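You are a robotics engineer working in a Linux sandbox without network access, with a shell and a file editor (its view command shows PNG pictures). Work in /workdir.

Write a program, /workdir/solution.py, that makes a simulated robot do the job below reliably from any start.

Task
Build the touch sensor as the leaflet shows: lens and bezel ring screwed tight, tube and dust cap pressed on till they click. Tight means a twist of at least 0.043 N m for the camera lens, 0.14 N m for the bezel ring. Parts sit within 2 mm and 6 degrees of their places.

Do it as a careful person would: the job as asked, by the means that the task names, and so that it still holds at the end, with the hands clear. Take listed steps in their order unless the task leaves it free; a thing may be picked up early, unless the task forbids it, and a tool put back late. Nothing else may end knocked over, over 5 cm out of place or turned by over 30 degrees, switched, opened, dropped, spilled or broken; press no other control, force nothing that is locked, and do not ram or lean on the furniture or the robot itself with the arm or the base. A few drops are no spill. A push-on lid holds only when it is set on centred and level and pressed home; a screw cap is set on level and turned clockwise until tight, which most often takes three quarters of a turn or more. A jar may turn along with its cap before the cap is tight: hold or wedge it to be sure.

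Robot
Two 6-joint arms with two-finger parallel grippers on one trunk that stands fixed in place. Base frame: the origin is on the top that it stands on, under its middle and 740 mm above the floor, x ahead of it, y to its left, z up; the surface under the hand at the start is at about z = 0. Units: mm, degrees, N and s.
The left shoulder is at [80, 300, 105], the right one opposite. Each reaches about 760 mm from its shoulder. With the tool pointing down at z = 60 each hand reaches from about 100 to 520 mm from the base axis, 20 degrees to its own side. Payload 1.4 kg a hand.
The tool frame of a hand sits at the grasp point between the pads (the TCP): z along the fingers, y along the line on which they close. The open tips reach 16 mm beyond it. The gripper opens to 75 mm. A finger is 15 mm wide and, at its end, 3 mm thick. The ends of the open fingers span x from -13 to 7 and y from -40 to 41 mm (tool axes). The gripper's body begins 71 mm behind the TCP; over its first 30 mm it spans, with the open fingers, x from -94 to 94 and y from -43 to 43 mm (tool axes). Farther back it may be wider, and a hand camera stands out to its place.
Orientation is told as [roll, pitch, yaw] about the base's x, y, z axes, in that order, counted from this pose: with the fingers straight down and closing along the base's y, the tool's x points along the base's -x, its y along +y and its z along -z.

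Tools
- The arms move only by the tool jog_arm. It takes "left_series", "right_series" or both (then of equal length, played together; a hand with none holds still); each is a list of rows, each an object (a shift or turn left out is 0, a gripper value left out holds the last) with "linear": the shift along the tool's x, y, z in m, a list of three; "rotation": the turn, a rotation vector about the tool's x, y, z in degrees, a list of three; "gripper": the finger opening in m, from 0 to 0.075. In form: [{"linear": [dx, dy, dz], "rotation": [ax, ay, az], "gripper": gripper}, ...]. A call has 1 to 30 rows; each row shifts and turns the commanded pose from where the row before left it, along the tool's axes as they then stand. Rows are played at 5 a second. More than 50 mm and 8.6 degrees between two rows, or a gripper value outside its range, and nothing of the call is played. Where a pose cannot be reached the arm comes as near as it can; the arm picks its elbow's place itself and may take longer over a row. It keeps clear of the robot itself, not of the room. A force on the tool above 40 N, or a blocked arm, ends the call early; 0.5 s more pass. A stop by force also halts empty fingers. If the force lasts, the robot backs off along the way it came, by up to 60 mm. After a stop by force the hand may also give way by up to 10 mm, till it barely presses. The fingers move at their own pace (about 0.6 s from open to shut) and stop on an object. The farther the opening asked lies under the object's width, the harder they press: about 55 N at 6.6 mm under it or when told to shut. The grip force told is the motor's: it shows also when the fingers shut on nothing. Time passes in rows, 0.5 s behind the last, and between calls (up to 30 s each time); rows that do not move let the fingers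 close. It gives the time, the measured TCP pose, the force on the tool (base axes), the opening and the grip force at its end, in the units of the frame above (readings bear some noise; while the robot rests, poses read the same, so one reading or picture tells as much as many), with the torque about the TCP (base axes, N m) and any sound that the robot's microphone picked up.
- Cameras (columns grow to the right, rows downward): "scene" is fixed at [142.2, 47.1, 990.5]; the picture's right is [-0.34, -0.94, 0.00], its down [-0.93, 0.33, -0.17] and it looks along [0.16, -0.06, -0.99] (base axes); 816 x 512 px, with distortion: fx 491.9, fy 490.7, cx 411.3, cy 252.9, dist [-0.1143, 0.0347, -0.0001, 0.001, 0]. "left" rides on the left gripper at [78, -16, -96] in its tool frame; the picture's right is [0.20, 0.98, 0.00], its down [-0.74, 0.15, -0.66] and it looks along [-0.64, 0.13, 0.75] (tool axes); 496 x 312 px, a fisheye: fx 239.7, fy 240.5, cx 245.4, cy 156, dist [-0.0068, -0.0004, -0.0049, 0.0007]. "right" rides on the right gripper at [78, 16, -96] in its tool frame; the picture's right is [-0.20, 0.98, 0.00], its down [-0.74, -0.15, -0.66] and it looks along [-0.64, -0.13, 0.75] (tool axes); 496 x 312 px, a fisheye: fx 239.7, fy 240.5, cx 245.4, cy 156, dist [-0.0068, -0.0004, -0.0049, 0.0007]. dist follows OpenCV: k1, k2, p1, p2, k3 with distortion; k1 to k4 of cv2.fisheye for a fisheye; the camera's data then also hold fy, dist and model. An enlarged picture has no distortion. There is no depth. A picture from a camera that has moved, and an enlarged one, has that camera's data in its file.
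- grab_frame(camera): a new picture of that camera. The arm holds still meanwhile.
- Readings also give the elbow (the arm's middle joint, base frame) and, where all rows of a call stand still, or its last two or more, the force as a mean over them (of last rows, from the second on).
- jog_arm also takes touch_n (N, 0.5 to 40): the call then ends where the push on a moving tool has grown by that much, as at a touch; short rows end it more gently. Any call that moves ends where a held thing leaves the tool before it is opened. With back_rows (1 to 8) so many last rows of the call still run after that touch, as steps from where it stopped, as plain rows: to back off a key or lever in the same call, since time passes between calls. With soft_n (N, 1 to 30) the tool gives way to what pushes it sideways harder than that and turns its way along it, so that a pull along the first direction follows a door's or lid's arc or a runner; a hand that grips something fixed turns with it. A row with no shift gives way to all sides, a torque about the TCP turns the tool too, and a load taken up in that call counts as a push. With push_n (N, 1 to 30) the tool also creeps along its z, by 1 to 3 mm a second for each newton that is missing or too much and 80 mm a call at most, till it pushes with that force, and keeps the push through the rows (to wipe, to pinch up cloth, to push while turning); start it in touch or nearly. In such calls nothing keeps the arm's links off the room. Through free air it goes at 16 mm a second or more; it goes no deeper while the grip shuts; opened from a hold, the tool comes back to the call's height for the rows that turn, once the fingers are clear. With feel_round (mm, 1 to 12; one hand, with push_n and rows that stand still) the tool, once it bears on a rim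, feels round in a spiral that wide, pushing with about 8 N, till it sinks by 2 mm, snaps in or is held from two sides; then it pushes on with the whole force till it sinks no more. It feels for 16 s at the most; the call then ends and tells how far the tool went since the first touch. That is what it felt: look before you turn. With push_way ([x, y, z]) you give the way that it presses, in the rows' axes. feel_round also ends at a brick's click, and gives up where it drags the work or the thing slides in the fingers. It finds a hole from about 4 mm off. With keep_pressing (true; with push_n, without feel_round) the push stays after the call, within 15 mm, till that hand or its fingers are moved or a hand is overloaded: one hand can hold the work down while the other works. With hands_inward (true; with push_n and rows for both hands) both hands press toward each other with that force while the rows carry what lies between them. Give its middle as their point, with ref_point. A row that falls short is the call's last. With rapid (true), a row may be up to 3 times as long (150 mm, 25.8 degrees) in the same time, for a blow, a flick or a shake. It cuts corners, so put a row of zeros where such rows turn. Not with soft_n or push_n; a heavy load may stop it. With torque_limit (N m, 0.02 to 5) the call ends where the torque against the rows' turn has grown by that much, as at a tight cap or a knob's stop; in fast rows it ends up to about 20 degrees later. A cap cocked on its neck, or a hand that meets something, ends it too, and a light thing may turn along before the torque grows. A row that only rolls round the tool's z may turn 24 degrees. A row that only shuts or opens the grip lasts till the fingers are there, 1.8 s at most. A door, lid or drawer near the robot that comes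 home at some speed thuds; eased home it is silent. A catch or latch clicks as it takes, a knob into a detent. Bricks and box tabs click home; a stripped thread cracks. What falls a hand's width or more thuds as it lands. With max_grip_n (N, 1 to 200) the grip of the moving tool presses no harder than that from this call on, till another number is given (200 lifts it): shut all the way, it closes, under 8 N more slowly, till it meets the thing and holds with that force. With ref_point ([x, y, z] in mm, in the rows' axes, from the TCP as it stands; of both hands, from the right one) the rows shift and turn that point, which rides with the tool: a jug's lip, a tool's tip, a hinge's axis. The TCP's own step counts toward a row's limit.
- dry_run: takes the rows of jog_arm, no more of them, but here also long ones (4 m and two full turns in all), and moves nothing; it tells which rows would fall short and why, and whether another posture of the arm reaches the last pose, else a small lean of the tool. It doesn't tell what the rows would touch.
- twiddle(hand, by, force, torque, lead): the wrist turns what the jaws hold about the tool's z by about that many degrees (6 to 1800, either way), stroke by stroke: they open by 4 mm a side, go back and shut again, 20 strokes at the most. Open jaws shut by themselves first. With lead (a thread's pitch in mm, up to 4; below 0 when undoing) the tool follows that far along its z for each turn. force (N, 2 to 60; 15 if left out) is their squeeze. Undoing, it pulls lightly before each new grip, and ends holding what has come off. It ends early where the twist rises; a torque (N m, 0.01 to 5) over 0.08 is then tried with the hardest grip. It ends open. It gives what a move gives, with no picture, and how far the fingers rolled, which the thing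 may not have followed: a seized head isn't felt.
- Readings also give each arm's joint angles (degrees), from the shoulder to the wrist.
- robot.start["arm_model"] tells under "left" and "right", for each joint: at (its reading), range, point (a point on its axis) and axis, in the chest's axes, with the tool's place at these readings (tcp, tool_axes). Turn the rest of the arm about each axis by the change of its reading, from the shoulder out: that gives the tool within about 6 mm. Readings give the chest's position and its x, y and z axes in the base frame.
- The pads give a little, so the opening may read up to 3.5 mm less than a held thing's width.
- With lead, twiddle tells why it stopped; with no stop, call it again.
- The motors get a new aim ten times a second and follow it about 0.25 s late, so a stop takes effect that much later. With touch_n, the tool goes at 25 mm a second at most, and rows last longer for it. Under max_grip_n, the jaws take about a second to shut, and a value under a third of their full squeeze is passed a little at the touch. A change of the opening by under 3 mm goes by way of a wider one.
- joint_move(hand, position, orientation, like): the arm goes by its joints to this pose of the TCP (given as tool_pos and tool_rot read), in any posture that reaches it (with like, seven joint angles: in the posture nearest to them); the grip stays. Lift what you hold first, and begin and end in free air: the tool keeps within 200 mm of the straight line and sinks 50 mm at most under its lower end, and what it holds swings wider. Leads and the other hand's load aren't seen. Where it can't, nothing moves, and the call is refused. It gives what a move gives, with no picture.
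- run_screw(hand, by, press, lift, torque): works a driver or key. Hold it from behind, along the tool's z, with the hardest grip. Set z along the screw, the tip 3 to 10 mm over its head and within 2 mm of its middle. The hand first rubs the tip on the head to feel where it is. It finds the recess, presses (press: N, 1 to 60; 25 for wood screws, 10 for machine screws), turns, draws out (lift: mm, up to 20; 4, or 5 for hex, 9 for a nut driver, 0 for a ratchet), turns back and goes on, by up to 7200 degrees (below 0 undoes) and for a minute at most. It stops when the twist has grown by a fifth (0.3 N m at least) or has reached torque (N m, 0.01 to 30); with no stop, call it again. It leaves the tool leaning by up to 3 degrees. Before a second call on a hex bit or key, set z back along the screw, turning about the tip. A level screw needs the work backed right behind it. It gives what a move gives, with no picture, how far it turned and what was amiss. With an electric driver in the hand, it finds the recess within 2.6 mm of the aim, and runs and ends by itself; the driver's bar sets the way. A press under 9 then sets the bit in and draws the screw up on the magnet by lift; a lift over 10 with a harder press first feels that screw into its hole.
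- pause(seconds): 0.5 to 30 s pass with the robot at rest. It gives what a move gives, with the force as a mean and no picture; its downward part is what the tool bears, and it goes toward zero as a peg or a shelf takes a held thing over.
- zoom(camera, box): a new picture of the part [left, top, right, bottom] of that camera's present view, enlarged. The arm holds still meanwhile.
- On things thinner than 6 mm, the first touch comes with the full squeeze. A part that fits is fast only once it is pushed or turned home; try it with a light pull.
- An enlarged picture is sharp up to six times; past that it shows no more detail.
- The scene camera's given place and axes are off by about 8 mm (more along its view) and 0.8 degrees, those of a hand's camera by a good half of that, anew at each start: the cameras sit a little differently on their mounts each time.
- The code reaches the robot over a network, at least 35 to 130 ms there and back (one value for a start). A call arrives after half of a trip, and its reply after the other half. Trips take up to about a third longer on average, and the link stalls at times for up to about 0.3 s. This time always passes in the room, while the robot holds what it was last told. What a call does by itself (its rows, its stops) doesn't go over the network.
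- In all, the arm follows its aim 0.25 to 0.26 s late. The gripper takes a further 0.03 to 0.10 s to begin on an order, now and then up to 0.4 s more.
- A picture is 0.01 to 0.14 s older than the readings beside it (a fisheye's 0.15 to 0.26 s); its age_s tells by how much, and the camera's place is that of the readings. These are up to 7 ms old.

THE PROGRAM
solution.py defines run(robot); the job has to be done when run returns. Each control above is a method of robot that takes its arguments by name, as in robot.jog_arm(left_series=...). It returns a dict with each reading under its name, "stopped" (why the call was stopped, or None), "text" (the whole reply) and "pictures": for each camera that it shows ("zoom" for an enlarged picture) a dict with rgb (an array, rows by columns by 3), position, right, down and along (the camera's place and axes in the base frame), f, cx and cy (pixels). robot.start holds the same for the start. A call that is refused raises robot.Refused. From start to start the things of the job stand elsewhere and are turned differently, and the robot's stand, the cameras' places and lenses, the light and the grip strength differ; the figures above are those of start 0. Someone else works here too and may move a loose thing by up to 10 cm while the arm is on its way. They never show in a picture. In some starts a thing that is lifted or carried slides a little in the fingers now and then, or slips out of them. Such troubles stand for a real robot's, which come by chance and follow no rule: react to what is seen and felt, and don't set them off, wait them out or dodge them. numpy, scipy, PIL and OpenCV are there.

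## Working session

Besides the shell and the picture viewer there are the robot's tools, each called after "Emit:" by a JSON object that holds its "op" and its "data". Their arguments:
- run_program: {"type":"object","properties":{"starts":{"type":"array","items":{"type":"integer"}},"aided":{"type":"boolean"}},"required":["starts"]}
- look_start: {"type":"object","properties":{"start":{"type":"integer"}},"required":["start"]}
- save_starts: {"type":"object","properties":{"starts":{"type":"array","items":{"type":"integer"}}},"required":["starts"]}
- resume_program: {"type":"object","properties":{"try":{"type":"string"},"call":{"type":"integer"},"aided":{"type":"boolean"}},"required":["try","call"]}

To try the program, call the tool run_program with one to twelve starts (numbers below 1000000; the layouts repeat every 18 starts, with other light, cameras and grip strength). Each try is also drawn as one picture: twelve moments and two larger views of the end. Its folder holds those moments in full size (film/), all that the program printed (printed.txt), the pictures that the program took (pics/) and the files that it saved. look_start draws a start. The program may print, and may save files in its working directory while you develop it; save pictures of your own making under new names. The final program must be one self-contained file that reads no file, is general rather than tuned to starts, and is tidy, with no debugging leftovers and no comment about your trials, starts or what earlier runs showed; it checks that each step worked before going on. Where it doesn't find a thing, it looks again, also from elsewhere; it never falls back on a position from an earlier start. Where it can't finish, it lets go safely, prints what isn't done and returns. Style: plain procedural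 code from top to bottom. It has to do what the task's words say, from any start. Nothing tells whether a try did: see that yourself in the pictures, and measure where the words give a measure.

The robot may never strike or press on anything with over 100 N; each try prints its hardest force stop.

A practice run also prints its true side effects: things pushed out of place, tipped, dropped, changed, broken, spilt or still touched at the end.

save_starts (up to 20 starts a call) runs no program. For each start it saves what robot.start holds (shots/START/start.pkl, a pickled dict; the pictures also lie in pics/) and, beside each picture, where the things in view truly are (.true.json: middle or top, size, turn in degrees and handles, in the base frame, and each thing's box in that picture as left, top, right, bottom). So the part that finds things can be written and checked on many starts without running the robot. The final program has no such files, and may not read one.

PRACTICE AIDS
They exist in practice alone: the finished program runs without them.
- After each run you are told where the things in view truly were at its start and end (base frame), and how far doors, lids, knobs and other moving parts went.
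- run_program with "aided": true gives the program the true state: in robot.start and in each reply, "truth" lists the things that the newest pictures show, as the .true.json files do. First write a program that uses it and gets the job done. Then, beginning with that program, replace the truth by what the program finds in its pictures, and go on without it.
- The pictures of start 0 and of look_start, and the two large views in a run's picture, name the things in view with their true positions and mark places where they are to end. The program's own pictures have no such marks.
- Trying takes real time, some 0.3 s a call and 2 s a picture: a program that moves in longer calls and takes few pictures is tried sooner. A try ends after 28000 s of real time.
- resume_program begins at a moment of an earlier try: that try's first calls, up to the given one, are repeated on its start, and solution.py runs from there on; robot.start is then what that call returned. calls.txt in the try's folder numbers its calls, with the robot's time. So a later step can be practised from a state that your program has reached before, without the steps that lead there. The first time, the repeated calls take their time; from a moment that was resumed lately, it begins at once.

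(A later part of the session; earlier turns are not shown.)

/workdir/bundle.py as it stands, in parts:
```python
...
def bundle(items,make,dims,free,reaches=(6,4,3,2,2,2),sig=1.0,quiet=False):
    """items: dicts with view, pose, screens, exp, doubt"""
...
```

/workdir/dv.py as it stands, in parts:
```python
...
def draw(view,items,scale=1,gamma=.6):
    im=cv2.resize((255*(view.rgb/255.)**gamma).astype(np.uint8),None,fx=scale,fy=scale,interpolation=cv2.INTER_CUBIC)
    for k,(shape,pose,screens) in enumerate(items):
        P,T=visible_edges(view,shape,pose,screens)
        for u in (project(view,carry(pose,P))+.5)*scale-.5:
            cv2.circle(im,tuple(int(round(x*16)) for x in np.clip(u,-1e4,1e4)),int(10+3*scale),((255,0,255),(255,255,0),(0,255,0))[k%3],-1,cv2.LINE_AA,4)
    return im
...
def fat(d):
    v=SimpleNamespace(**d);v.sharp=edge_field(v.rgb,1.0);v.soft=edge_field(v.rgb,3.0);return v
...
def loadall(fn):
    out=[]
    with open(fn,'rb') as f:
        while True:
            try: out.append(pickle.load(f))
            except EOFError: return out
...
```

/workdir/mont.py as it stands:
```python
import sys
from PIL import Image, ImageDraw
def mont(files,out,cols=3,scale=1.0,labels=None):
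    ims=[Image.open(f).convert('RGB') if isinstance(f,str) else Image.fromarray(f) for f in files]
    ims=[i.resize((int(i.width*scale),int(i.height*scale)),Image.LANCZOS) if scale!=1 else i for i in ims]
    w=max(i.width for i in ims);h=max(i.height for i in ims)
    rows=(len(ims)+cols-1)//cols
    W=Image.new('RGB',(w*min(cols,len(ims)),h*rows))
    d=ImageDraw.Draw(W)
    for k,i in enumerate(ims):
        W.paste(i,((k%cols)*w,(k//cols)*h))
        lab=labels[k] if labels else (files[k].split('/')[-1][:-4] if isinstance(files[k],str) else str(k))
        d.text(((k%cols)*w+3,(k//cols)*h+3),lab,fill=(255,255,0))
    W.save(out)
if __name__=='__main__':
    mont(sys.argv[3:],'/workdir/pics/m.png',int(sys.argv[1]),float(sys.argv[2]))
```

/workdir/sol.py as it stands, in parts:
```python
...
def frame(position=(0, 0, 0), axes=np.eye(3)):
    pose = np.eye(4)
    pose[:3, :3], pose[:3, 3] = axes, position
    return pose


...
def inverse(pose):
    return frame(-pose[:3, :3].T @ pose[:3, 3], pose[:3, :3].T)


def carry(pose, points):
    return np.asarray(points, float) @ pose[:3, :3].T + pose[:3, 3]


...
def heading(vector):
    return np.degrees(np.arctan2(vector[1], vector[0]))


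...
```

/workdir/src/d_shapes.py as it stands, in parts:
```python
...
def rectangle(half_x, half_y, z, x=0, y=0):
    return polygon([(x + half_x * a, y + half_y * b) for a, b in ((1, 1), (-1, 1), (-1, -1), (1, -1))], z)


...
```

```bash
cd /workdir; grep -v -E '^(cal|far|near|at |held [a-z]+ \[[^]]*\] 0|high|side|closed)' runs/011_start12/out.txt | sed -E "s/, \"(left|right) joints allow[^\"]*\"//; s/array//g; s/ foot moved.*//; s/  +/ /g" | cut -c1-330
```

```text
board twist 141.51838698182718
held foot [ 1.26 0.13 28.32] [ -0.52 1.7 -80.61]
===== board right
held board [-0.57 0.21 22.26] [ 1.54 0.13 179.8 ]
low board rel [ 1.78 2.73 35.22] [0.42 0.04 0.14] ag 0.57 0.46
 truth (([-0.19, 4.47, 34. ]), -29.0, 1, [123.0, 82.0], -29.0)
set board rel [-2.06 2.17 31.37] [ 0.77 0.16 -0.26] ag 0.57 0.56
settled False truth (([-3.69, 2.53, 30. ]), -29.0, 1, [123.0, 82.0], -29.0)
felt 234.9 [116.14 80.31 53.69] F [-0.6, 0.5, 8.2] T [-0.06, 0.09, -0.01] w 15.2 50.7 ["right joints allow a turn about the tool's z of: [190.0, -50.0]", 'the right tool went since the first touch: [0.5, 0.4, -0.1]']
 rel [-0.14 3.11 30.2 ] truth (([-2.81, 3.01, 30. ]), -28.0, 2, [123.0, 82.0], -29.0)
in board rel [-2.16 3.38 31.23] [2.96 1.04 0.83] ag 0.58 0.57
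again board rel [-1.58 2.21 31.25] [3.16 0.9 0.74] ag 0.59 0.55
off [ 1.32 -0.62 1.29]
set board rel [-0.29 1.13 31.85] [ 0.01 0.06 -0.01] ag 0.59 0.46
settled True truth (([-0.48, 0.87, 31. ]), -28.0, 1, [123.0, 82.0], -29.0)
felt 263.0 [115.82 76.7 45.26] F [-0.1, -1.4, 8.0] T [0.0, 0.1, 0.06] w 15.2 51.2 ["right joints allow a turn about the tool's z of: [180.0, -50.0]", 'the right tool went since the first touch: [0.2, -0.6, -0.3]']
 rel [-1.41 -1.07 22.22] truth (([ 0., 0., 22.]), -29.0, 0, [123.0, 82.0], -29.0)
in board rel [ 1.29 0.05 22.78] [ 1.21 0.97 -0.82] ag 0.57 0.55
DONE board (([ 0., 0., 22.]), -30.0, 0, [123.0, 82.0], -29.0) [22.0, 38.0]
===== lens left
held lens [ 0.55 0.43 25.44] [ -0.25 0.76 -56.78]
low lens rel [ 0.65 -2.68 44.11] [ 0.19 -0.54 11.67] ag 0.64 0.49
 truth (([ 0.58, -3.11, 45. ]), -17.0, 1, [123.0, 82.0], -29.0)
set lens rel [ 0.67 -1.75 38.17] [-0.21 -0. 11.45] ag 0.65 0.5
settled True truth (([ 0.48, -0.87, 40. ]), -17.0, 2, [123.0, 82.0], -29.0)
felt 370.1 [136.14 88.55 61.69] F [-3.9, 0.2, 9.1] T [-0.1, -0.06, 0.01] w 18.1 50.7 ["left joints allow a turn about the tool's z of: [110.0, -130.0]", 'the left tool went since the first touch: [1.7, 5.3, -3.0]']
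 rel [ 3.15 0.83 32.3 ] truth (([ 1.75, 0.97, 35. ]), -16.0, 4, [123.0, 82.0], -29.0)
in lens rel [ 1.46 0.19 33.83] [-2.15 2.57 12.21] ag 0.65 0.49
twiddle 397.1 [132.24 89.67 61.26] F [-0.2, 1.5, 0.3] T [-0.01, 0.04, 0.03] w 29.8 0.0 ['fingers rolled: 180.0', 'strokes: 5']
(([ 0., 0., 34.]), 168.0, 0, [123.0, 82.0], -29.0) [-1.75 1.09 33.53]
twiddle 452.5 [130.07 92.65 58.73] F [0.0, 0.6, -0.3] T [-0.02, -0.01, 0.06] w 49.6 0.0 ['fingers rolled: 360.0', 'strokes: 8']
(([ 0., 0., 33.]), 167.0, 0, [123.0, 82.0], -29.0) [-5.24 3.08 30.93]
twiddle 491.5 [126.6 91.97 59.36] F [0.3, 1.2, 0.6] T [-0.04, 0.0, 0.01] w 30.4 0.1 ['fingers rolled: 360.0', 'strokes: 6']
(([ 0., 0., 32.]), 171.0, 0, [123.0, 82.0], -29.0) [-7.87 0.97 31.49]
twiddle 527.1 [129.86 89.79 55.47] F [0.0, -1.3, -0.1] T [-0.01, 0.0, -0.03] w 50.8 0.0 ['fingers rolled: 156.0', 'strokes: 4', 'stopped: the twist at the wrist rose to the torque asked for']
(([ 0., 0., 31.]), 12.0, 0, [123.0, 82.0], -29.0) [-3.78 1.13 27.71]
DONE lens (([ 0., 0., 31.]), 12.0, 0, [123.0, 82.0], -29.0) [31.0, 51.0]
===== tube left
held tube [ 0.81 -0.38 41.1 ] [ 0.96 -0.72 115.6 ]
mid tube rel [-1.7 -1.6 52.52] [ 1.12 -0.07 -161.15] ag 0.53 0.48
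mid tube rel [ 1.66 -0.68 38.17] [ -0.6 1.17 -161.22] ag 0.55 0.45
low tube rel [-0.18 -0.91 23.87] [ -0.61 0.41 -161.02] ag 0.55 0.5
 truth (([ 1.84, -1.26, 21. ]), 170.0, 2, [123.0, 82.0], -29.0)
set tube rel [-1.65 -0.19 17.93] [ 0.1 0.95 -161.02] ag 0.51 0.52
settled False truth (([ 0., 0., 16.]), 170.0, 2, [123.0, 82.0], -29.0)
felt 622.2 [130.68 89.71 56.79] F [0.4, 0.1, 1.4] T [-0.09, 0.17, 0.03] w 48.2 51.0 ["left joints allow a turn about the tool's z of: [120.0, -130.0]", 'the left tool went since the first touch: [0.0, -0.5, -0.8]', 'heard: snap', 'stopped in row 3 (left hand): it sank and bears again, or is held from two sides; the commanded pos
 rel [-1.22 1.5 13.68] truth (([ 0., 0., 12.]), 170.0, 0, [123.0, 82.0], -29.0)
in tube rel [-1.67 0.18 11.77] [ -0.77 4.14 -160.9 ] ag 0.5 0.49
DONE tube (([ 0., 0., 12.]), 170.0, 0, [123.0, 82.0], -29.0) [12.0, 60.0]
===== ring left
held ring [ 0.85 0.29 21.64] [ 0.72 1.95 21.48]
low ring rel [ 0.35 -2.58 65.73] [ 0.48 1.35 -67.01] ag 0.47 0.42
 truth (([ 0.09, -2.23, 67. ]), -95.0, 0, [123.0, 82.0], -29.0)
set ring rel [-2.46 -1.73 62.84] [ 0.87 -0.12 -67.16] ag 0.46 0.5
settled True truth (([-0.39, -1.36, 63. ]), -95.0, 1, [123.0, 82.0], -29.0)
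felt 721.9 [130.65 89. 79.28] F [2.0, 2.0, 9.9] T [-0.12, 0.11, -0.02] w 47.9 51.3 ["left joints allow a turn about the tool's z of: [120.0, -130.0]", 'the left tool went since the first touch: [0.5, 0.0, -3.2]']
 rel [-2.49 -1. 55.12] truth (([ 0.48, -0.87, 55. ]), -94.0, 0, [123.0, 82.0], -29.0)
in ring rel [ 0.23 -0.73 54.69] [ 0.83 1.2 -66.62] ag 0.47 0.54
DONE ring (([ 0.48, -0.87, 55. ]), -94.0, 0, [123.0, 82.0], -29.0) [55.0, 69.0]
===== disc right
held disc [ 0.7 -0.35 22.95] [ 0.42 -0.23 -38.68]
low disc rel [ 4.03 0.64 72.97] [ 0.43 0.35 149.7 ] ag 0.65 0.44
 truth (([ 3.98, 1.06, 75. ]), 119.0, 1, [123.0, 82.0], -29.0)
set disc rel [-1.34 0.87 70.7 ] [ 0.25 0.36 150.11] ag 0.61 0.49
settled False truth (([-1.36, 0.39, 72. ]), 119.0, 1, [123.0, 82.0], -29.0)
felt 832.8 [116. 79.26 85.06] F [0.0, 2.1, 9.8] T [-0.12, -0.13, -0.01] w 34.2 50.9 ["right joints allow a turn about the tool's z of: [120.0, -120.0]", 'the right tool went since the first touch: [0.2, 0.0, -0.1]']
 rel [-0.32 0.07 61.81] truth (([ 0.48, -0.87, 64. ]), 119.0, 0, [123.0, 82.0], -29.0)
in disc rel [ 0.03 -0.24 63.2 ] [ 0.95 -0.59 150.09] ag 0.7 0.52
DONE disc (([ 0.87, 0.48, 64. ]), 118.0, 0, [123.0, 82.0], -29.0) [64.0, 78.0]
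===== dome right
held dome [ 0.99 -0.19 19.22] [ 0.08 0.73 66.64]
low dome rel [ 2.46 1.51 80.07] [ 0.28 -0.93 44.14] ag 0.67 0.45
 truth (([ 2.14, 2.33, 82. ]), 14.0, 1, [123.0, 82.0], -29.0)
set dome rel [-0.46 1.29 79.9 ] [-0.47 -0.05 44.6 ] ag 0.67 0.47
settled True truth (([ 0.39, 1.36, 81. ]), 14.0, 1, [123.0, 82.0], -29.0)
felt 922.8 [115.7 81.43 91.51] F [0.1, -0.2, 4.5] T [0.08, 0.01, -0.01] w 41.8 50.5 ["right joints allow a turn about the tool's z of: [120.0, -120.0]", 'the right tool went since the first touch: [-0.3, -0.8, -5.1]', 'stopped in row 3 (right hand): it sank and bears again, or is held from two sides; the commanded pose is now th
 rel [ 0.21 0.84 71.68] truth (([ 0.39, 1.36, 72. ]), 14.0, 2, [123.0, 82.0], -29.0)
in dome rel [-0.02 0.67 71.77] [-1.23 0.38 44.93] ag 0.66 0.53
DONE dome (([ 0.87, 0.48, 72. ]), 14.0, 0, [123.0, 82.0], -29.0) [72.0, 94.0]
===== bezel left
held bezel [-3.04 0.01 26.62] [ 0.41 -1.14 163.15]
mid bezel rel [-1.03 -1.69 89.77] [ 0.33 -0.38 150.41] ag 0.56 0.42
low bezel rel [-3.28 -2.34 78.38] [ 0.7 -0. 150.3] ag 0.54 0.43
 truth (([-1.65, -3.2 , 79. ]), 128.0, 1, [123.0, 82.0], -29.0)
set bezel rel [ 0.4 -2.65 68.37] [ -0.16 0.25 151.36] ag 0.55 0.54
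settled False truth (([ 0.97, -1.75, 71. ]), 128.0, 1, [123.0, 82.0], -29.0)
felt 1054.7 [130.64 92.47 84.57] F [2.4, -1.3, 9.0] T [-0.02, 0.34, -0.02] w 56.0 50.6 ["left joints allow a turn about the tool's z of: [120.0, -130.0]", 'the left tool went since the first touch: [0.0, -0.5, -1.7]']
 rel [ 0.13 -1.38 52.81] truth (([ 0., 0., 57.]), 129.0, 0, [123.0, 81.0], -29.0)
in bezel rel [-1.56 -0.77 56.45] [ -1.04 -1.48 151.42] ag 0.55 0.55
twiddle 1073.4 [128.4 94.01 81.12] F [0.8, 1.7, -1.0] T [0.01, 0.0, 0.0] w 71.8 0.0 ['fingers rolled: 180.0', 'strokes: 3']
(([ 0., 0., 56.]), -45.0, 0, [123.0, 81.0], -29.0) [-3.96 1.93 53.47]
twiddle 1109.7 [126.65 90.26 73.14] F [0.0, 1.8, -0.3] T [0.03, -0.01, 0.0] w 75.2 0.0 ['fingers rolled: 360.0', 'strokes: 4']
(([ 0., 0., 55.]), -37.0, 0, [120.0, 76.0], -32.0) [-3.48 -2.41 45.45]
twiddle 1146.0 [125.84 88.54 67.76] F [0.3, 1.7, 0.3] T [0.02, -0.03, 0.03] w 74.8 0.2 ['fingers rolled: 360.0', 'strokes: 4']
(([ 0., 0., 53.]), -30.0, 0, [118.0, 76.0], -31.0) [-2.89 -3.85 40.08]
twiddle 1176.9 [125.29 79.7 62.61] F [0.3, 0.4, 0.9] T [0.02, 0.0, -0.03] w 74.8 0.1 ['fingers rolled: 196.0', 'strokes: 4', 'stopped: the twist at the wrist rose to the torque asked for']
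(([ 0., 0., 53.]), 128.0, 0, [119.0, 72.0], -44.0) [ 1.67 -9.82 35.05]
DONE bezel (([ 0., 0., 53.]), 128.0, 0, [119.0, 72.0], -44.0) [53.0, 87.0]
===== cap right
held cap [ 2.01 -0.02 21.42] [ -0.87 -0.5 -113.75]
low cap rel [ 0.43 1.23 89.8 ] [ 0.26 -0.81 -119.27] ag 0.64 0.55
 truth (([ 0.05, 2.83, 90.5 ]), -166.0, 0, [119.0, 72.0], -44.0)
set cap rel [-0.33 -1.86 84.05] [ 0.21 -0.72 -119.21] ag 0.65 0.43
settled False truth (([-0.72, -0.69, 84.5 ]), -166.0, 0, [119.0, 72.0], -44.0)
felt 1276.3 [111.82 70.92 99.21] F [-0.5, 0.8, 3.6] T [-0.12, -0.06, 0.03] w 54.6 50.4 ["right joints allow a turn about the tool's z of: [120.0, -120.0]", 'the right tool went since the first touch: [0.6, 0.0, -1.1]', 'heard: snap', 'stopped in row 3 (right hand): it sank and bears again, or is held from two sides; the commande
 rel [ 0.81 -1.22 77.71] truth (([ 0. , 0. , 78.5]), -166.0, 0, [119.0, 72.0], -44.0)
in cap rel [ 0.47 -1.06 77.95] [ -0.2 -0.04 -119.29] ag 0.65 0.58
DONE cap (([ 0. , 0. , 78.5]), -166.0, 0, [119.0, 72.0], -44.0) [79.0, 100.0]
```

```bash
cd /workdir; for s in 4 1 24; do echo "#### $s"; grep -E '^(=====|LOST|TUMB|moved|foot moved|settled|felt|  rel|DONE|twiddle|\(\(|\{)' runs/011_start$s/out.txt | sed -E "s/\"(left|right) joints allow[^\"]*\"//; s/array//g; s/ foot moved.*//; s/  +/ /g; s/the (left|right) tool went since the first touch/went/; s/; the commanded.*//; s/F \[[^]]*\] T \[[^]]*\]//; s/stopped in row [0-9]* \((left|right) hand\)//" | cut -c1-170 | tr '\n' '|' | sed 's/|=====/\n==/g'; echo; done
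```

```text
#### 4
===== board left|settled False truth (([ 0.92, -2.04, 30. ]), 39.0, 1, [138.0, 87.0], 39.0)|felt 240.3 [160.55 94.17 55.47]  w 14.9 56.9 [, 'went: [0.4, -0.4, 0.2]']| rel [ 1.88 -1.27 32.86] truth (([ 0.3 , -2.81, 30. ]), 38.0, 3, [138.0, 87.0], 39.0)|settled True truth (([ 0., 0., 31.]), 39.0, 2, [138.0, 87.0], 39.0)|felt 267.9 [159.24 89.8 55.98]  w 14.9 57.2 [, 'went: [0.0, -0.5, 0.4]']| rel [-1.67 -4.67 32.78] truth (([-3. , -5.29, 31. ]), 39.0, 5, [138.0, 87.0], 39.0)|settled True truth (([ 0., 0., 31.]), 39.0, 2, [138.0, 87.0], 39.0)|felt 293.8 [160.28 91.03 55.19]  w 14.9 56.9 [, 'went: [0.1, -0.5, 0.1]']| rel [-2.97 -4.81 32.11] truth (([-3. , -5.29, 31. ]), 39.0, 4, [138.0, 87.0], 39.0)|DONE board (([ -8.71, -72.73, 1. ]), 43.0, 99, [138.0, 87.0], 39.0) [-2.0, 20.0]
== lens left|settled True truth (([ 1.55, -1.26, 41. ]), 72.0, 2, [138.0, 87.0], 39.0)|felt 388.3 [157.52 94.5 50.25]  w 18.1 57.2 [, 'went: [0.0, -0.6, -0.3]']| rel [-1.3 -0.12 21.48] truth (([ 1.41, 0.15, 23. ]), 72.0, 3, [138.0, 87.0], 39.0)|twiddle 422.1 [146.43 89.31 41.04]  w 75.0 0.1 ['fingers rolled: 180.0', 'strokes: 3']|twiddle 481.5 [145.71 88.9 37.88]  w 50.4 0.1 ['fingers rolled: 140.0', 'strokes: 5', 'stopped: the twist at the wrist rose to the torque asked for']|DONE lens (([-37.8 , -53.03, 0. ]), -55.0, 180, [138.0, 88.0], 39.0) [0.0, 20.0]
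== tube left|settled True truth (([ 1.07, -3.44, 18. ]), -14.0, 1, [138.0, 88.0], 39.0)|felt 582.9 [156.03 96.94 59.31]  w 47.6 55.2 [, 'went: [-2.9, 1.4, -6.0]', 'heard: snap', ': it sank and bears again, or is held from two sides| rel [-1.8 0.63 12.76] truth (([ 0., 0., 12.]), -14.0, 0, [138.0, 88.0], 39.0)|DONE tube (([ 0., 0., 12.]), -14.0, 0, [138.0, 88.0], 39.0) [12.0, 60.0]
== ring left|settled True truth (([ 1.07, -3.44, 61. ]), -144.0, 0, [138.0, 88.0], 39.0)|felt 680.3 [159.03 94.31 82.78]  w 47.5 56.9 [, 'went: [-1.4, 0.2, -1.4]']| rel [ 0.02 -1.51 58.16] truth (([ 0.3 , -2.81, 59. ]), -144.0, 4, [138.0, 88.0], 39.0)|settled True truth (([ 0.15, -1.41, 59. ]), -144.0, 1, [138.0, 88.0], 39.0)|felt 708.8 [156.19 92.94 80.44]  w 47.5 56.5 [, 'went: [-0.2, -0.3, 0.2]']| rel [-2.93 -0.58 55.1 ] truth (([-0.63, -0.78, 56. ]), -144.0, 2, [138.0, 88.0], 39.0)|DONE ring (([-0.63, -0.78, 55. ]), -144.0, 0, [138.0, 88.0], 39.0) [55.0, 69.0]
== disc left|settled True truth (([ 0.78, -0.63, 73. ]), -46.0, 2, [138.0, 88.0], 39.0)|felt 812.8 [157.2 97.31 92.33]  w 34.2 56.7 [, 'went: [0.3, -1.0, -0.7]']| rel [-0.92 1.91 65.45] truth (([ 2.67, 1.7 , 68. ]), -45.0, 5, [138.0, 88.0], 39.0)|settled True truth (([-0.15, 1.41, 71. ]), -46.0, 1, [138.0, 88.0], 39.0)|felt 842.1 [157.62 90.89 92.36]  w 34.2 56.6 [, 'went: [-0.2, -0.7, -0.4]']| rel [-5.16 -4.11 66.37] truth (([-2.37, -4.52, 69. ]), -46.0, 1, [138.0, 88.0], 39.0)|settled True truth (([-0.63, -0.78, 71. ]), -46.0, 2, [138.0, 88.0], 39.0)|felt 875.0 [155.58 94.35 88.48]  w 34.2 56.6 [, 'went: [-0.1, -0.4, -0.3]']| rel [-3.57 0.71 62.59] truth (([ 0., 0., 64.]), -45.0, 1, [138.0, 88.0], 39.0)|DONE disc (([-0.63, -0.78, 64. ]), -49.0, 0, [138.0, 88.0], 39.0) [64.0, 78.0]
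== dome right|settled True truth (([-2.81, -0.3 , 79. ]), -63.0, 1, [138.0, 88.0], 39.0)|felt 980.7 [130.81 87.4 87.76]  w 41.9 56.9 [, 'went: [0.1, 0.0, 0.1]']| rel [ 1.66 -1.14 68.8 ] truth (([-1.41, -0.15, 72. ]), -62.0, 1, [138.0, 88.0], 39.0)|DONE dome (([-0.63, -0.78, 72. ]), -61.0, 0, [138.0, 88.0], 39.0) [72.0, 94.0]
== bezel right|
#### 1
===== board left|settled False truth (([-2.99, -0.21, 30. ]), 175.0, 2, [167.0, -70.0], 176.0)|felt 227.8 [170.51 -62.22 50.4 ]  w 15.4 53.5 [, 'went: [0.5, 0.0, 0.0]']| rel [ 0.43 1.6 30.37] truth (([-3.99, -0.28, 30. ]), 176.0, 4, [167.0, -70.0], 176.0)|settled True truth (([ 1. , 0.07, 30. ]), 175.0, 2, [167.0, -70.0], 176.0)|felt 245.9 [166.94 -62.13 43.61]  w 15.4 52.5 [, 'went: [0.4, 1.2, -7.7]', ': it sank and bears again, or is held from two sides| rel [ 2.64 0.16 22.77] truth (([ 0., 0., 22.]), 175.0, 2, [167.0, -70.0], 176.0)|DONE board (([ 0., 0., 22.]), 176.0, 0, [167.0, -70.0], 176.0) [22.0, 38.0]
== lens left|settled False truth (([-1.14, 1.93, 41. ]), -113.0, 3, [167.0, -70.0], 176.0)|felt 360.2 [174.54 -68.1 61.21]  w 18.0 53.4 [, 'went: [-1.0, 1.5, -2.3]']| rel [-0.43 6.87 32.02] truth (([-0.49, 6.98, 35. ]), -113.0, 5, [167.0, -70.0], 176.0)|twiddle 375.3 [171.56 -66.39 63.61]  w 29.4 0.0 ['fingers rolled: 27.0', 'strokes: 2', 'stopped: the twist at the wrist rose to the torque asked for']|twiddle 387.9 [170.73 -65.29 63.92]  w 29.2 0.1 ['fingers rolled: 5.0', 'strokes: 2', 'stopped: the twist at the wrist rose to the torque asked for']|DONE lens (([ 0., 0., 34.]), -155.0, 0, [167.0, -70.0], 176.0) [34.0, 54.0]
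== tube left|settled False truth (([ 0., 0., 12.]), 155.0, 0, [167.0, -70.0], 176.0)|felt 504.4 [171.48 -60.64 53.39]  w 48.1 52.1 [, 'went: [0.0, -0.2, -0.3]']| rel [-0.7 -1.33 8.75] truth (([ 0., 0., 12.]), 155.0, 0, [167.0, -71.0], 176.0)|DONE tube (([ 0., 0., 12.]), 155.0, 0, [167.0, -71.0], 176.0) [12.0, 60.0]
== ring left|settled False truth (([-1.14, 1.93, 61. ]), 174.0, 0, [167.0, -71.0], 176.0)|felt 616.3 [173.99 -63.02 81.65]  w 47.9 53.0 [, 'went: [0.3, 0.0, -0.6]']| rel [-1.06 0.21 58.77] truth (([-1.14, 1.93, 59. ]), 175.0, 3, [167.0, -71.0], 176.0)|settled False truth (([-2.06, 0.86, 60. ]), 175.0, 1, [167.0, -71.0], 176.0)|felt 651.3 [173.26 -68.13 83.61]  w 47.9 53.2 [, 'went: [0.1, -0.4, -0.1]']| rel [-1.03 2.99 60.97] truth (([-3.34, 4.78, 60. ]), 175.0, 1, [167.0, -71.0], 176.0)|settled False truth (([-0.07, 1. , 60. ]), 175.0, 1, [167.0, -71.0], 176.0)|felt 687.3 [169.42 -63.15 78.72]  w 47.9 53.7 [, 'went: [0.2, -0.6, -0.1]']| rel [ 2.42 0.32 53.74] truth (([ 1. , 0.07, 55. ]), 175.0, 0, [167.0, -71.0], 176.0)|DONE ring (([ 1. , 0.07, 55. ]), 175.0, 0, [167.0, -71.0], 176.0) [55.0, 69.0]
== disc right|settled False truth (([-2. , -0.14, 71. ]), -57.0, 1, [167.0, -71.0], 176.0)|felt 802.6 [180.42 -69.47 86.67]  w 34.5 52.7 [, 'went: [-2.5, 1.5, -4.6]']| rel [ 2.37 -2.26 63.28] truth (([ 0.07, -1. , 65. ]), -57.0, 1, [167.0, -71.0], 176.0)|DONE disc (([ 0., 0., 64.]), -54.0, 0, [167.0, -71.0], 176.0) [64.0, 78.0]
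== dome right|settled True truth (([-1. , -0.07, 79. ]), 152.0, 1, [167.0, -71.0], 176.0)|felt 904.6 [180.25 -73.93 90.05]  w 42.4 53.3 [, 'went: [0.0, -0.4, 0.1]']| rel [-0.21 0.33 70.13] truth (([-0.14, 2. , 72. ]), 152.0, 1, [167.0, -71.0], 176.0)|DONE dome (([ 0.93, 1.07, 72. ]), 152.0, 0, [167.0, -71.0], 176.0) [72.0, 94.0]
== bezel left|
#### 24
===== board left|LOST board [271.59 226.39 47.16]|{'name': 'camera board', 'centre': [268.0, 204.0, 8.0], 'size': [36.0, 20.0, 16.0], 'yaw': 98.0, 'tilt': 0, 'foot_top_z': [0.0, 16.0]}
== board left|LOST board [270.68 224.87 47.83]|{'name': 'camera board', 'centre': [268.0, 204.0, 8.0], 'size': [36.0, 20.0, 16.0], 'yaw': 98.0, 'tilt': 0, 'foot_top_z': [0.0, 16.0]}
== board left|LOST board [268.39 238.71 40.92]|{'name': 'camera board', 'centre': [268.0, 204.0, 8.0], 'size': [36.0, 20.0, 16.0], 'yaw': 98.0, 'tilt': 0, 'foot_top_z': [0.0, 16.0]}
== lens left|LOST lens [389.6 314.27 66.14]|{'name': 'camera lens', 'centre': [377.0, 291.0, 10.0], 'size': [20.0, 20.0, 20.0], 'yaw': -94.0, 'tilt': 0, 'foot_top_z': [0.0, 20.0]}
== lens left|LOST lens [393.61 333.87 71.04]|{'name': 'camera lens', 'centre': [377.0, 291.0, 10.0], 'size': [20.0, 20.0, 20.0], 'yaw': -94.0, 'tilt': 0, 'foot_top_z': [0.0, 20.0]}
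== lens left|LOST lens [395.07 329.2 71.62]|{'name': 'camera lens', 'centre': [377.0, 291.0, 10.0], 'size': [20.0, 20.0, 20.0], 'yaw': -94.0, 'tilt': 0, 'foot_top_z': [0.0, 20.0]}
== tube left|settled False truth (([-11.07, -23.21, 38. ]), -138.0, 5, [235.0, -51.0], 102.0)|felt 352.2 [215.27 -71.01 53.13]  w 10.6 55.3 [, 'went: [-0.6, -0.8, -2.9]']| rel [-2.8 7.21 2.05] truth (([ -8.28, -19.71, 19. ]), -140.0, 8, [235.0, -51.0], 102.0)|settled False truth (([-13.19, -8.24, 20. ]), -139.0, 7, [233.0, -49.0], 103.0)|felt 384.6 [205.66 -77.23 56.54]  w 10.1 55.0 [, 'went: [0.5, -0.1, -0.3]']| rel [-12.4 13.07 8.25] truth (([-12.22, -8.47, 21. ]), -140.0, 9, [233.0, -49.0], 103.0)|settled False truth (([-13.49, -5.1 , 21. ]), -141.0, 7, [233.0, -49.0], 103.0)|felt 417.3 [202.99 -78.43 58.79]  w 10.1 55.3 [, 'went: [0.3, -0.2, -0.1]']| rel [-14.39 10.38 11.87] truth (([-13.49, -5.1 , 21. ]), -141.0, 9, [233.0, -49.0], 103.0)|DONE tube (([-17.84, 7.2 , 16. ]), -146.0, 10, [233.0, -49.0], 103.0) [10.0, 69.0]
== ring right|
```

```bash
cd /workdir
python3 - <<'E'
from dv import *
L=loadall('runs/011_start12/views.pkl')
S=[d for d in L if d['tag']=='side1']
for d in S:
    v=d['view'];e=carry(inverse(d['foot']),v['pose'][:3,3]);print(d['name'],round(np.linalg.norm(e)),round(np.degrees(np.arctan2(e[2]-30,np.hypot(*e[:2])))),round(heading(e)),round(v['f']))
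S2=[d for d in L if d['tag']=='side2']
mont([draw(fat(d['view']),[]) for d in S[:9]+S2[:3]],'pics/m.png',4,.8,[d['name'] for d in S[:9]+S2[:3]])
E
```

```text
foot 320 27 9 1850
foot 329 25 -144 1850
board 312 26 79 1850
lens 333 26 -73 1850
tube 331 25 -73 1850
ring 328 25 -72 1850
disc 312 26 79 1850
dome 306 27 79 1843
bezel 319 24 -59 1850
cap 304 25 94 1817
```

View /workdir/pics/m.png

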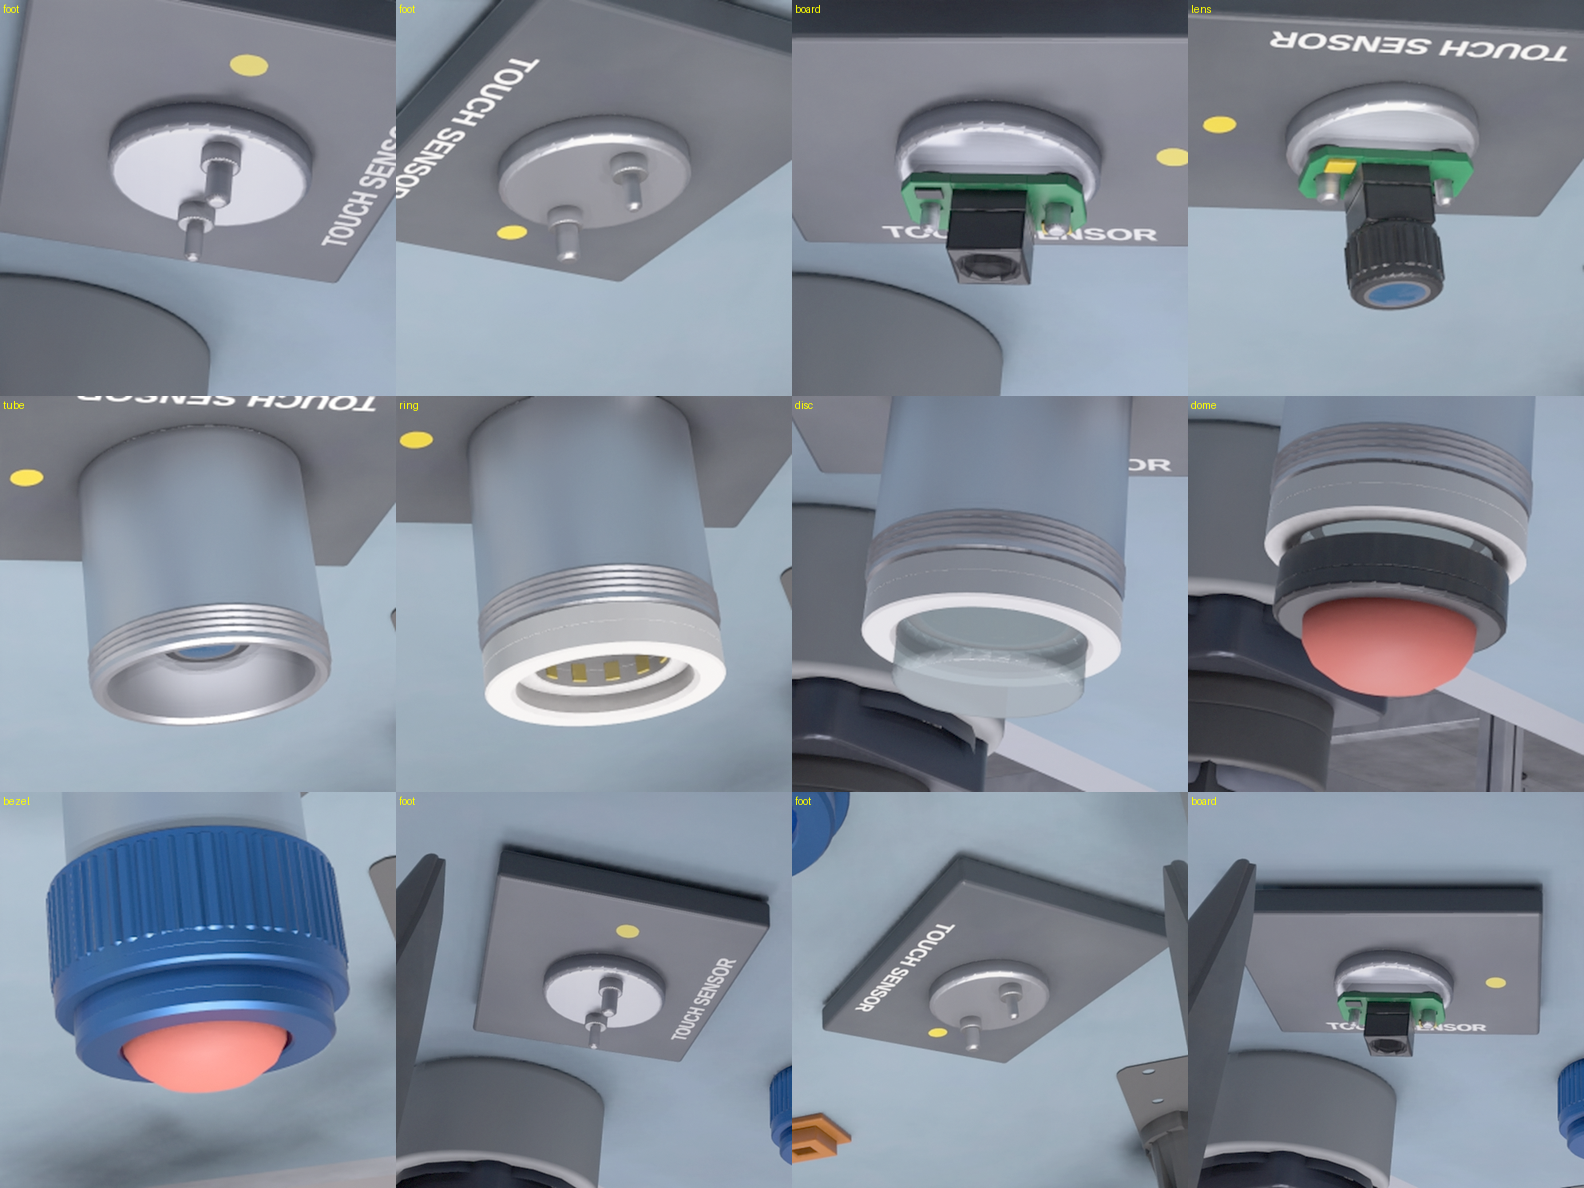

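```bash
cd /workdir; cat > cal.py <<'E'
from bundle import *
import pickle
def footm(d):
    px=d['px']
    return dict(lines=rectangle(d['hx'],d['hy'],d['zt'])+rectangle(d['bx'],d['by'],d['zb']),
        rings=[(d['rb'],12,0),(d['rc'],d['zc'],0),(d['rt'],d['ztop'],0),(d['rd'],12,d['xd'])]+[(d['rs'],z,x) for z in (d['ztop'],d['zs']) for x in (px,-px)]+[(d['t1'],d['zp'],px),(d['t2'],d['zp'],-px)],
        walls=[(d['r1'],23,27.5,px),(d['r2'],23,27.5,-px),(d['rs'],18.5,21.5,px),(d['rs'],18.5,21.5,-px)],
        boxes=[(min(d['hx'],d['bx']),min(d['hy'],d['by']),d['zb'],d['zt'])],
        tubes=[(0,min(d['rb'],d['rc']),2,d['zc'],0),(0,d['rt'],2,d['ztop'],0),(0,d['rs'],2,d['zs'],px),(0,d['rs'],2,d['zs'],-px),(0,d['r1'],2,28.5,px),(0,d['r2'],2,28.5,-px)])
FD=dict(hx=51.6,hy=41.6,zt=11.5,bx=52,by=42,zb=.7,rb=21.2,rc=21.2,zc=16.6,rt=20,ztop=18,rd=3.7,xd=36.3,rs=4,zs=22,px=13,t1=1.6,t2=.95,zp=30,r1=2.6,r2=1.9)
def items(tags,done=None,runs=('011_start12','011_start1','011_start4','010_start4')):
    out=[]
    for r in runs:
        for d in loadall(f'runs/{r}/views.pkl'):
            if d['tag'] in tags and (done is None or tuple(d.get('done',()))==tuple(done)):
                p=d['foot'] if 'foot' in d else d['pose']
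                out.append(dict(d,run=r,pose=p@frame((0,0,-1.8)),exp=p@frame((0,0,-1.8)),doubt=[8,8,8,4,4,4],screens=[d['view']['fingers']]))
    return out
def prefit(I,shape,span=6):
    for it in I:
        it['pose'],it['ag']=fit([fat(it['view'])],shape,it['pose'],span,span,2,it['screens']);it['exp']=it['pose']
def sheet(I,shape,cols=4,s=1,**k):
    mont([draw(fat(it['view']),[(shape(it) if callable(shape) else shape,it['pose'],it['screens'])],s) for it in I],'pics/m.png',cols,k.get('scale',1),[f"{it['run'][9:]} {it['tag']} {it.get('ag',0):.2f}" for it in I])
E
python3 - <<'E'
from cal import *
I=items(('side1','side2'),(),('011_start12','011_start1','011_start4','011_start24'))+items(('cal0','cal1','cal2','near','at'),())
I=[i for i in I if i['name']=='foot']
prefit(I,footm(FD));print([(i['tag'],round(i['ag'],2)) for i in I])
I=[i for i in I if i['ag']>.42]
free=[k for k in FD if k not in('zp',)]
d=bundle(I,footm,FD,free,reaches=(4,3,2,2,2,2),sig=.5)
pickle.dump((d,I),open('calfoot.pkl','wb'))
sheet([I[0],I[1],I[3],I[-1]],footm(d),2,1.5)
E
```

```text
[('side2', np.float64(0.52)), ('side1', np.float64(0.48)), ('side2', np.float64(0.55)), ('side1', np.float64(0.55)), ('side2', np.float64(0.65)), ('side1', np.float64(0.57)), ('side2', np.float64(0.57)), ('side1', np.float64(0.51)), ('side2', np.float64(0.58)), ('side1', np.float64(0.52)), ('side2', np.float64(0.56)), ('side1', np.float64(0.52)), ('side2', np.float64(0.16)), ('side1', np.float64(0.15)), ('side2', np.float64(0.62)), ('side1', np.float64(0.53)), ('cal0', np.float64(0.57)), ('cal1', np.float64(0.58)), ('cal2', np.float64(0.58)), ('cal0', np.float64(0.56)), ('cal1', np.float64(0.52)), ('cal2', np.float64(0.58)), ('near', np.float64(0.56)), ('at', np.float64(0.57)), ('cal0', np.float64(0.58)), ('cal1', np.float64(0.61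)), ('cal2', np.float64(0.62)), ('cal0', np.float64(0.56)), ('cal1', np.float64(0.56)), ('cal2', np.float64(0.5)), ('near', np.float64(0.55)), ('at', np.float64(0.55)), ('cal0', np.float64(0.57)), ('cal1', np.float64(0.52)), ('cal2', np.float64(0.56)), ('cal0', np.float64(0.54)), ('cal1', np.float64(0.55)), ('cal2', np.float64(0.6)), ('near', np.float64(0.65)), ('at', np.float64(0.63)), ('cal0', np.float64(0.57)), ('cal1', np.float64(0.52)), ('cal2', np.float64(0.57)), ('cal0', np.float64(0.53)), ('cal1', np.float64(0.51)), ('cal2', np.float64(0.61)), ('near', np.float64(0.63)), ('at', np.float64(0.65))]
{'hx': 51.68, 'hy': 41.69, 'zt': 11.47, 'bx': 52.04, 'by': 41.79, 'zb': 0.38, 'rb': 21.38, 'rc': 21.09, 'zc': 16.6, 'rt': 20.11, 'ztop': 17.87, 'rd': 3.64, 'xd': 36.18, 'rs': 4.0, 'zs': 21.67, 'px': 13.03, 't1': 1.52, 't2': 0.87, 'zp': 30.0, 'r1': 2.55, 'r2': 1.88} ag 0.581
```

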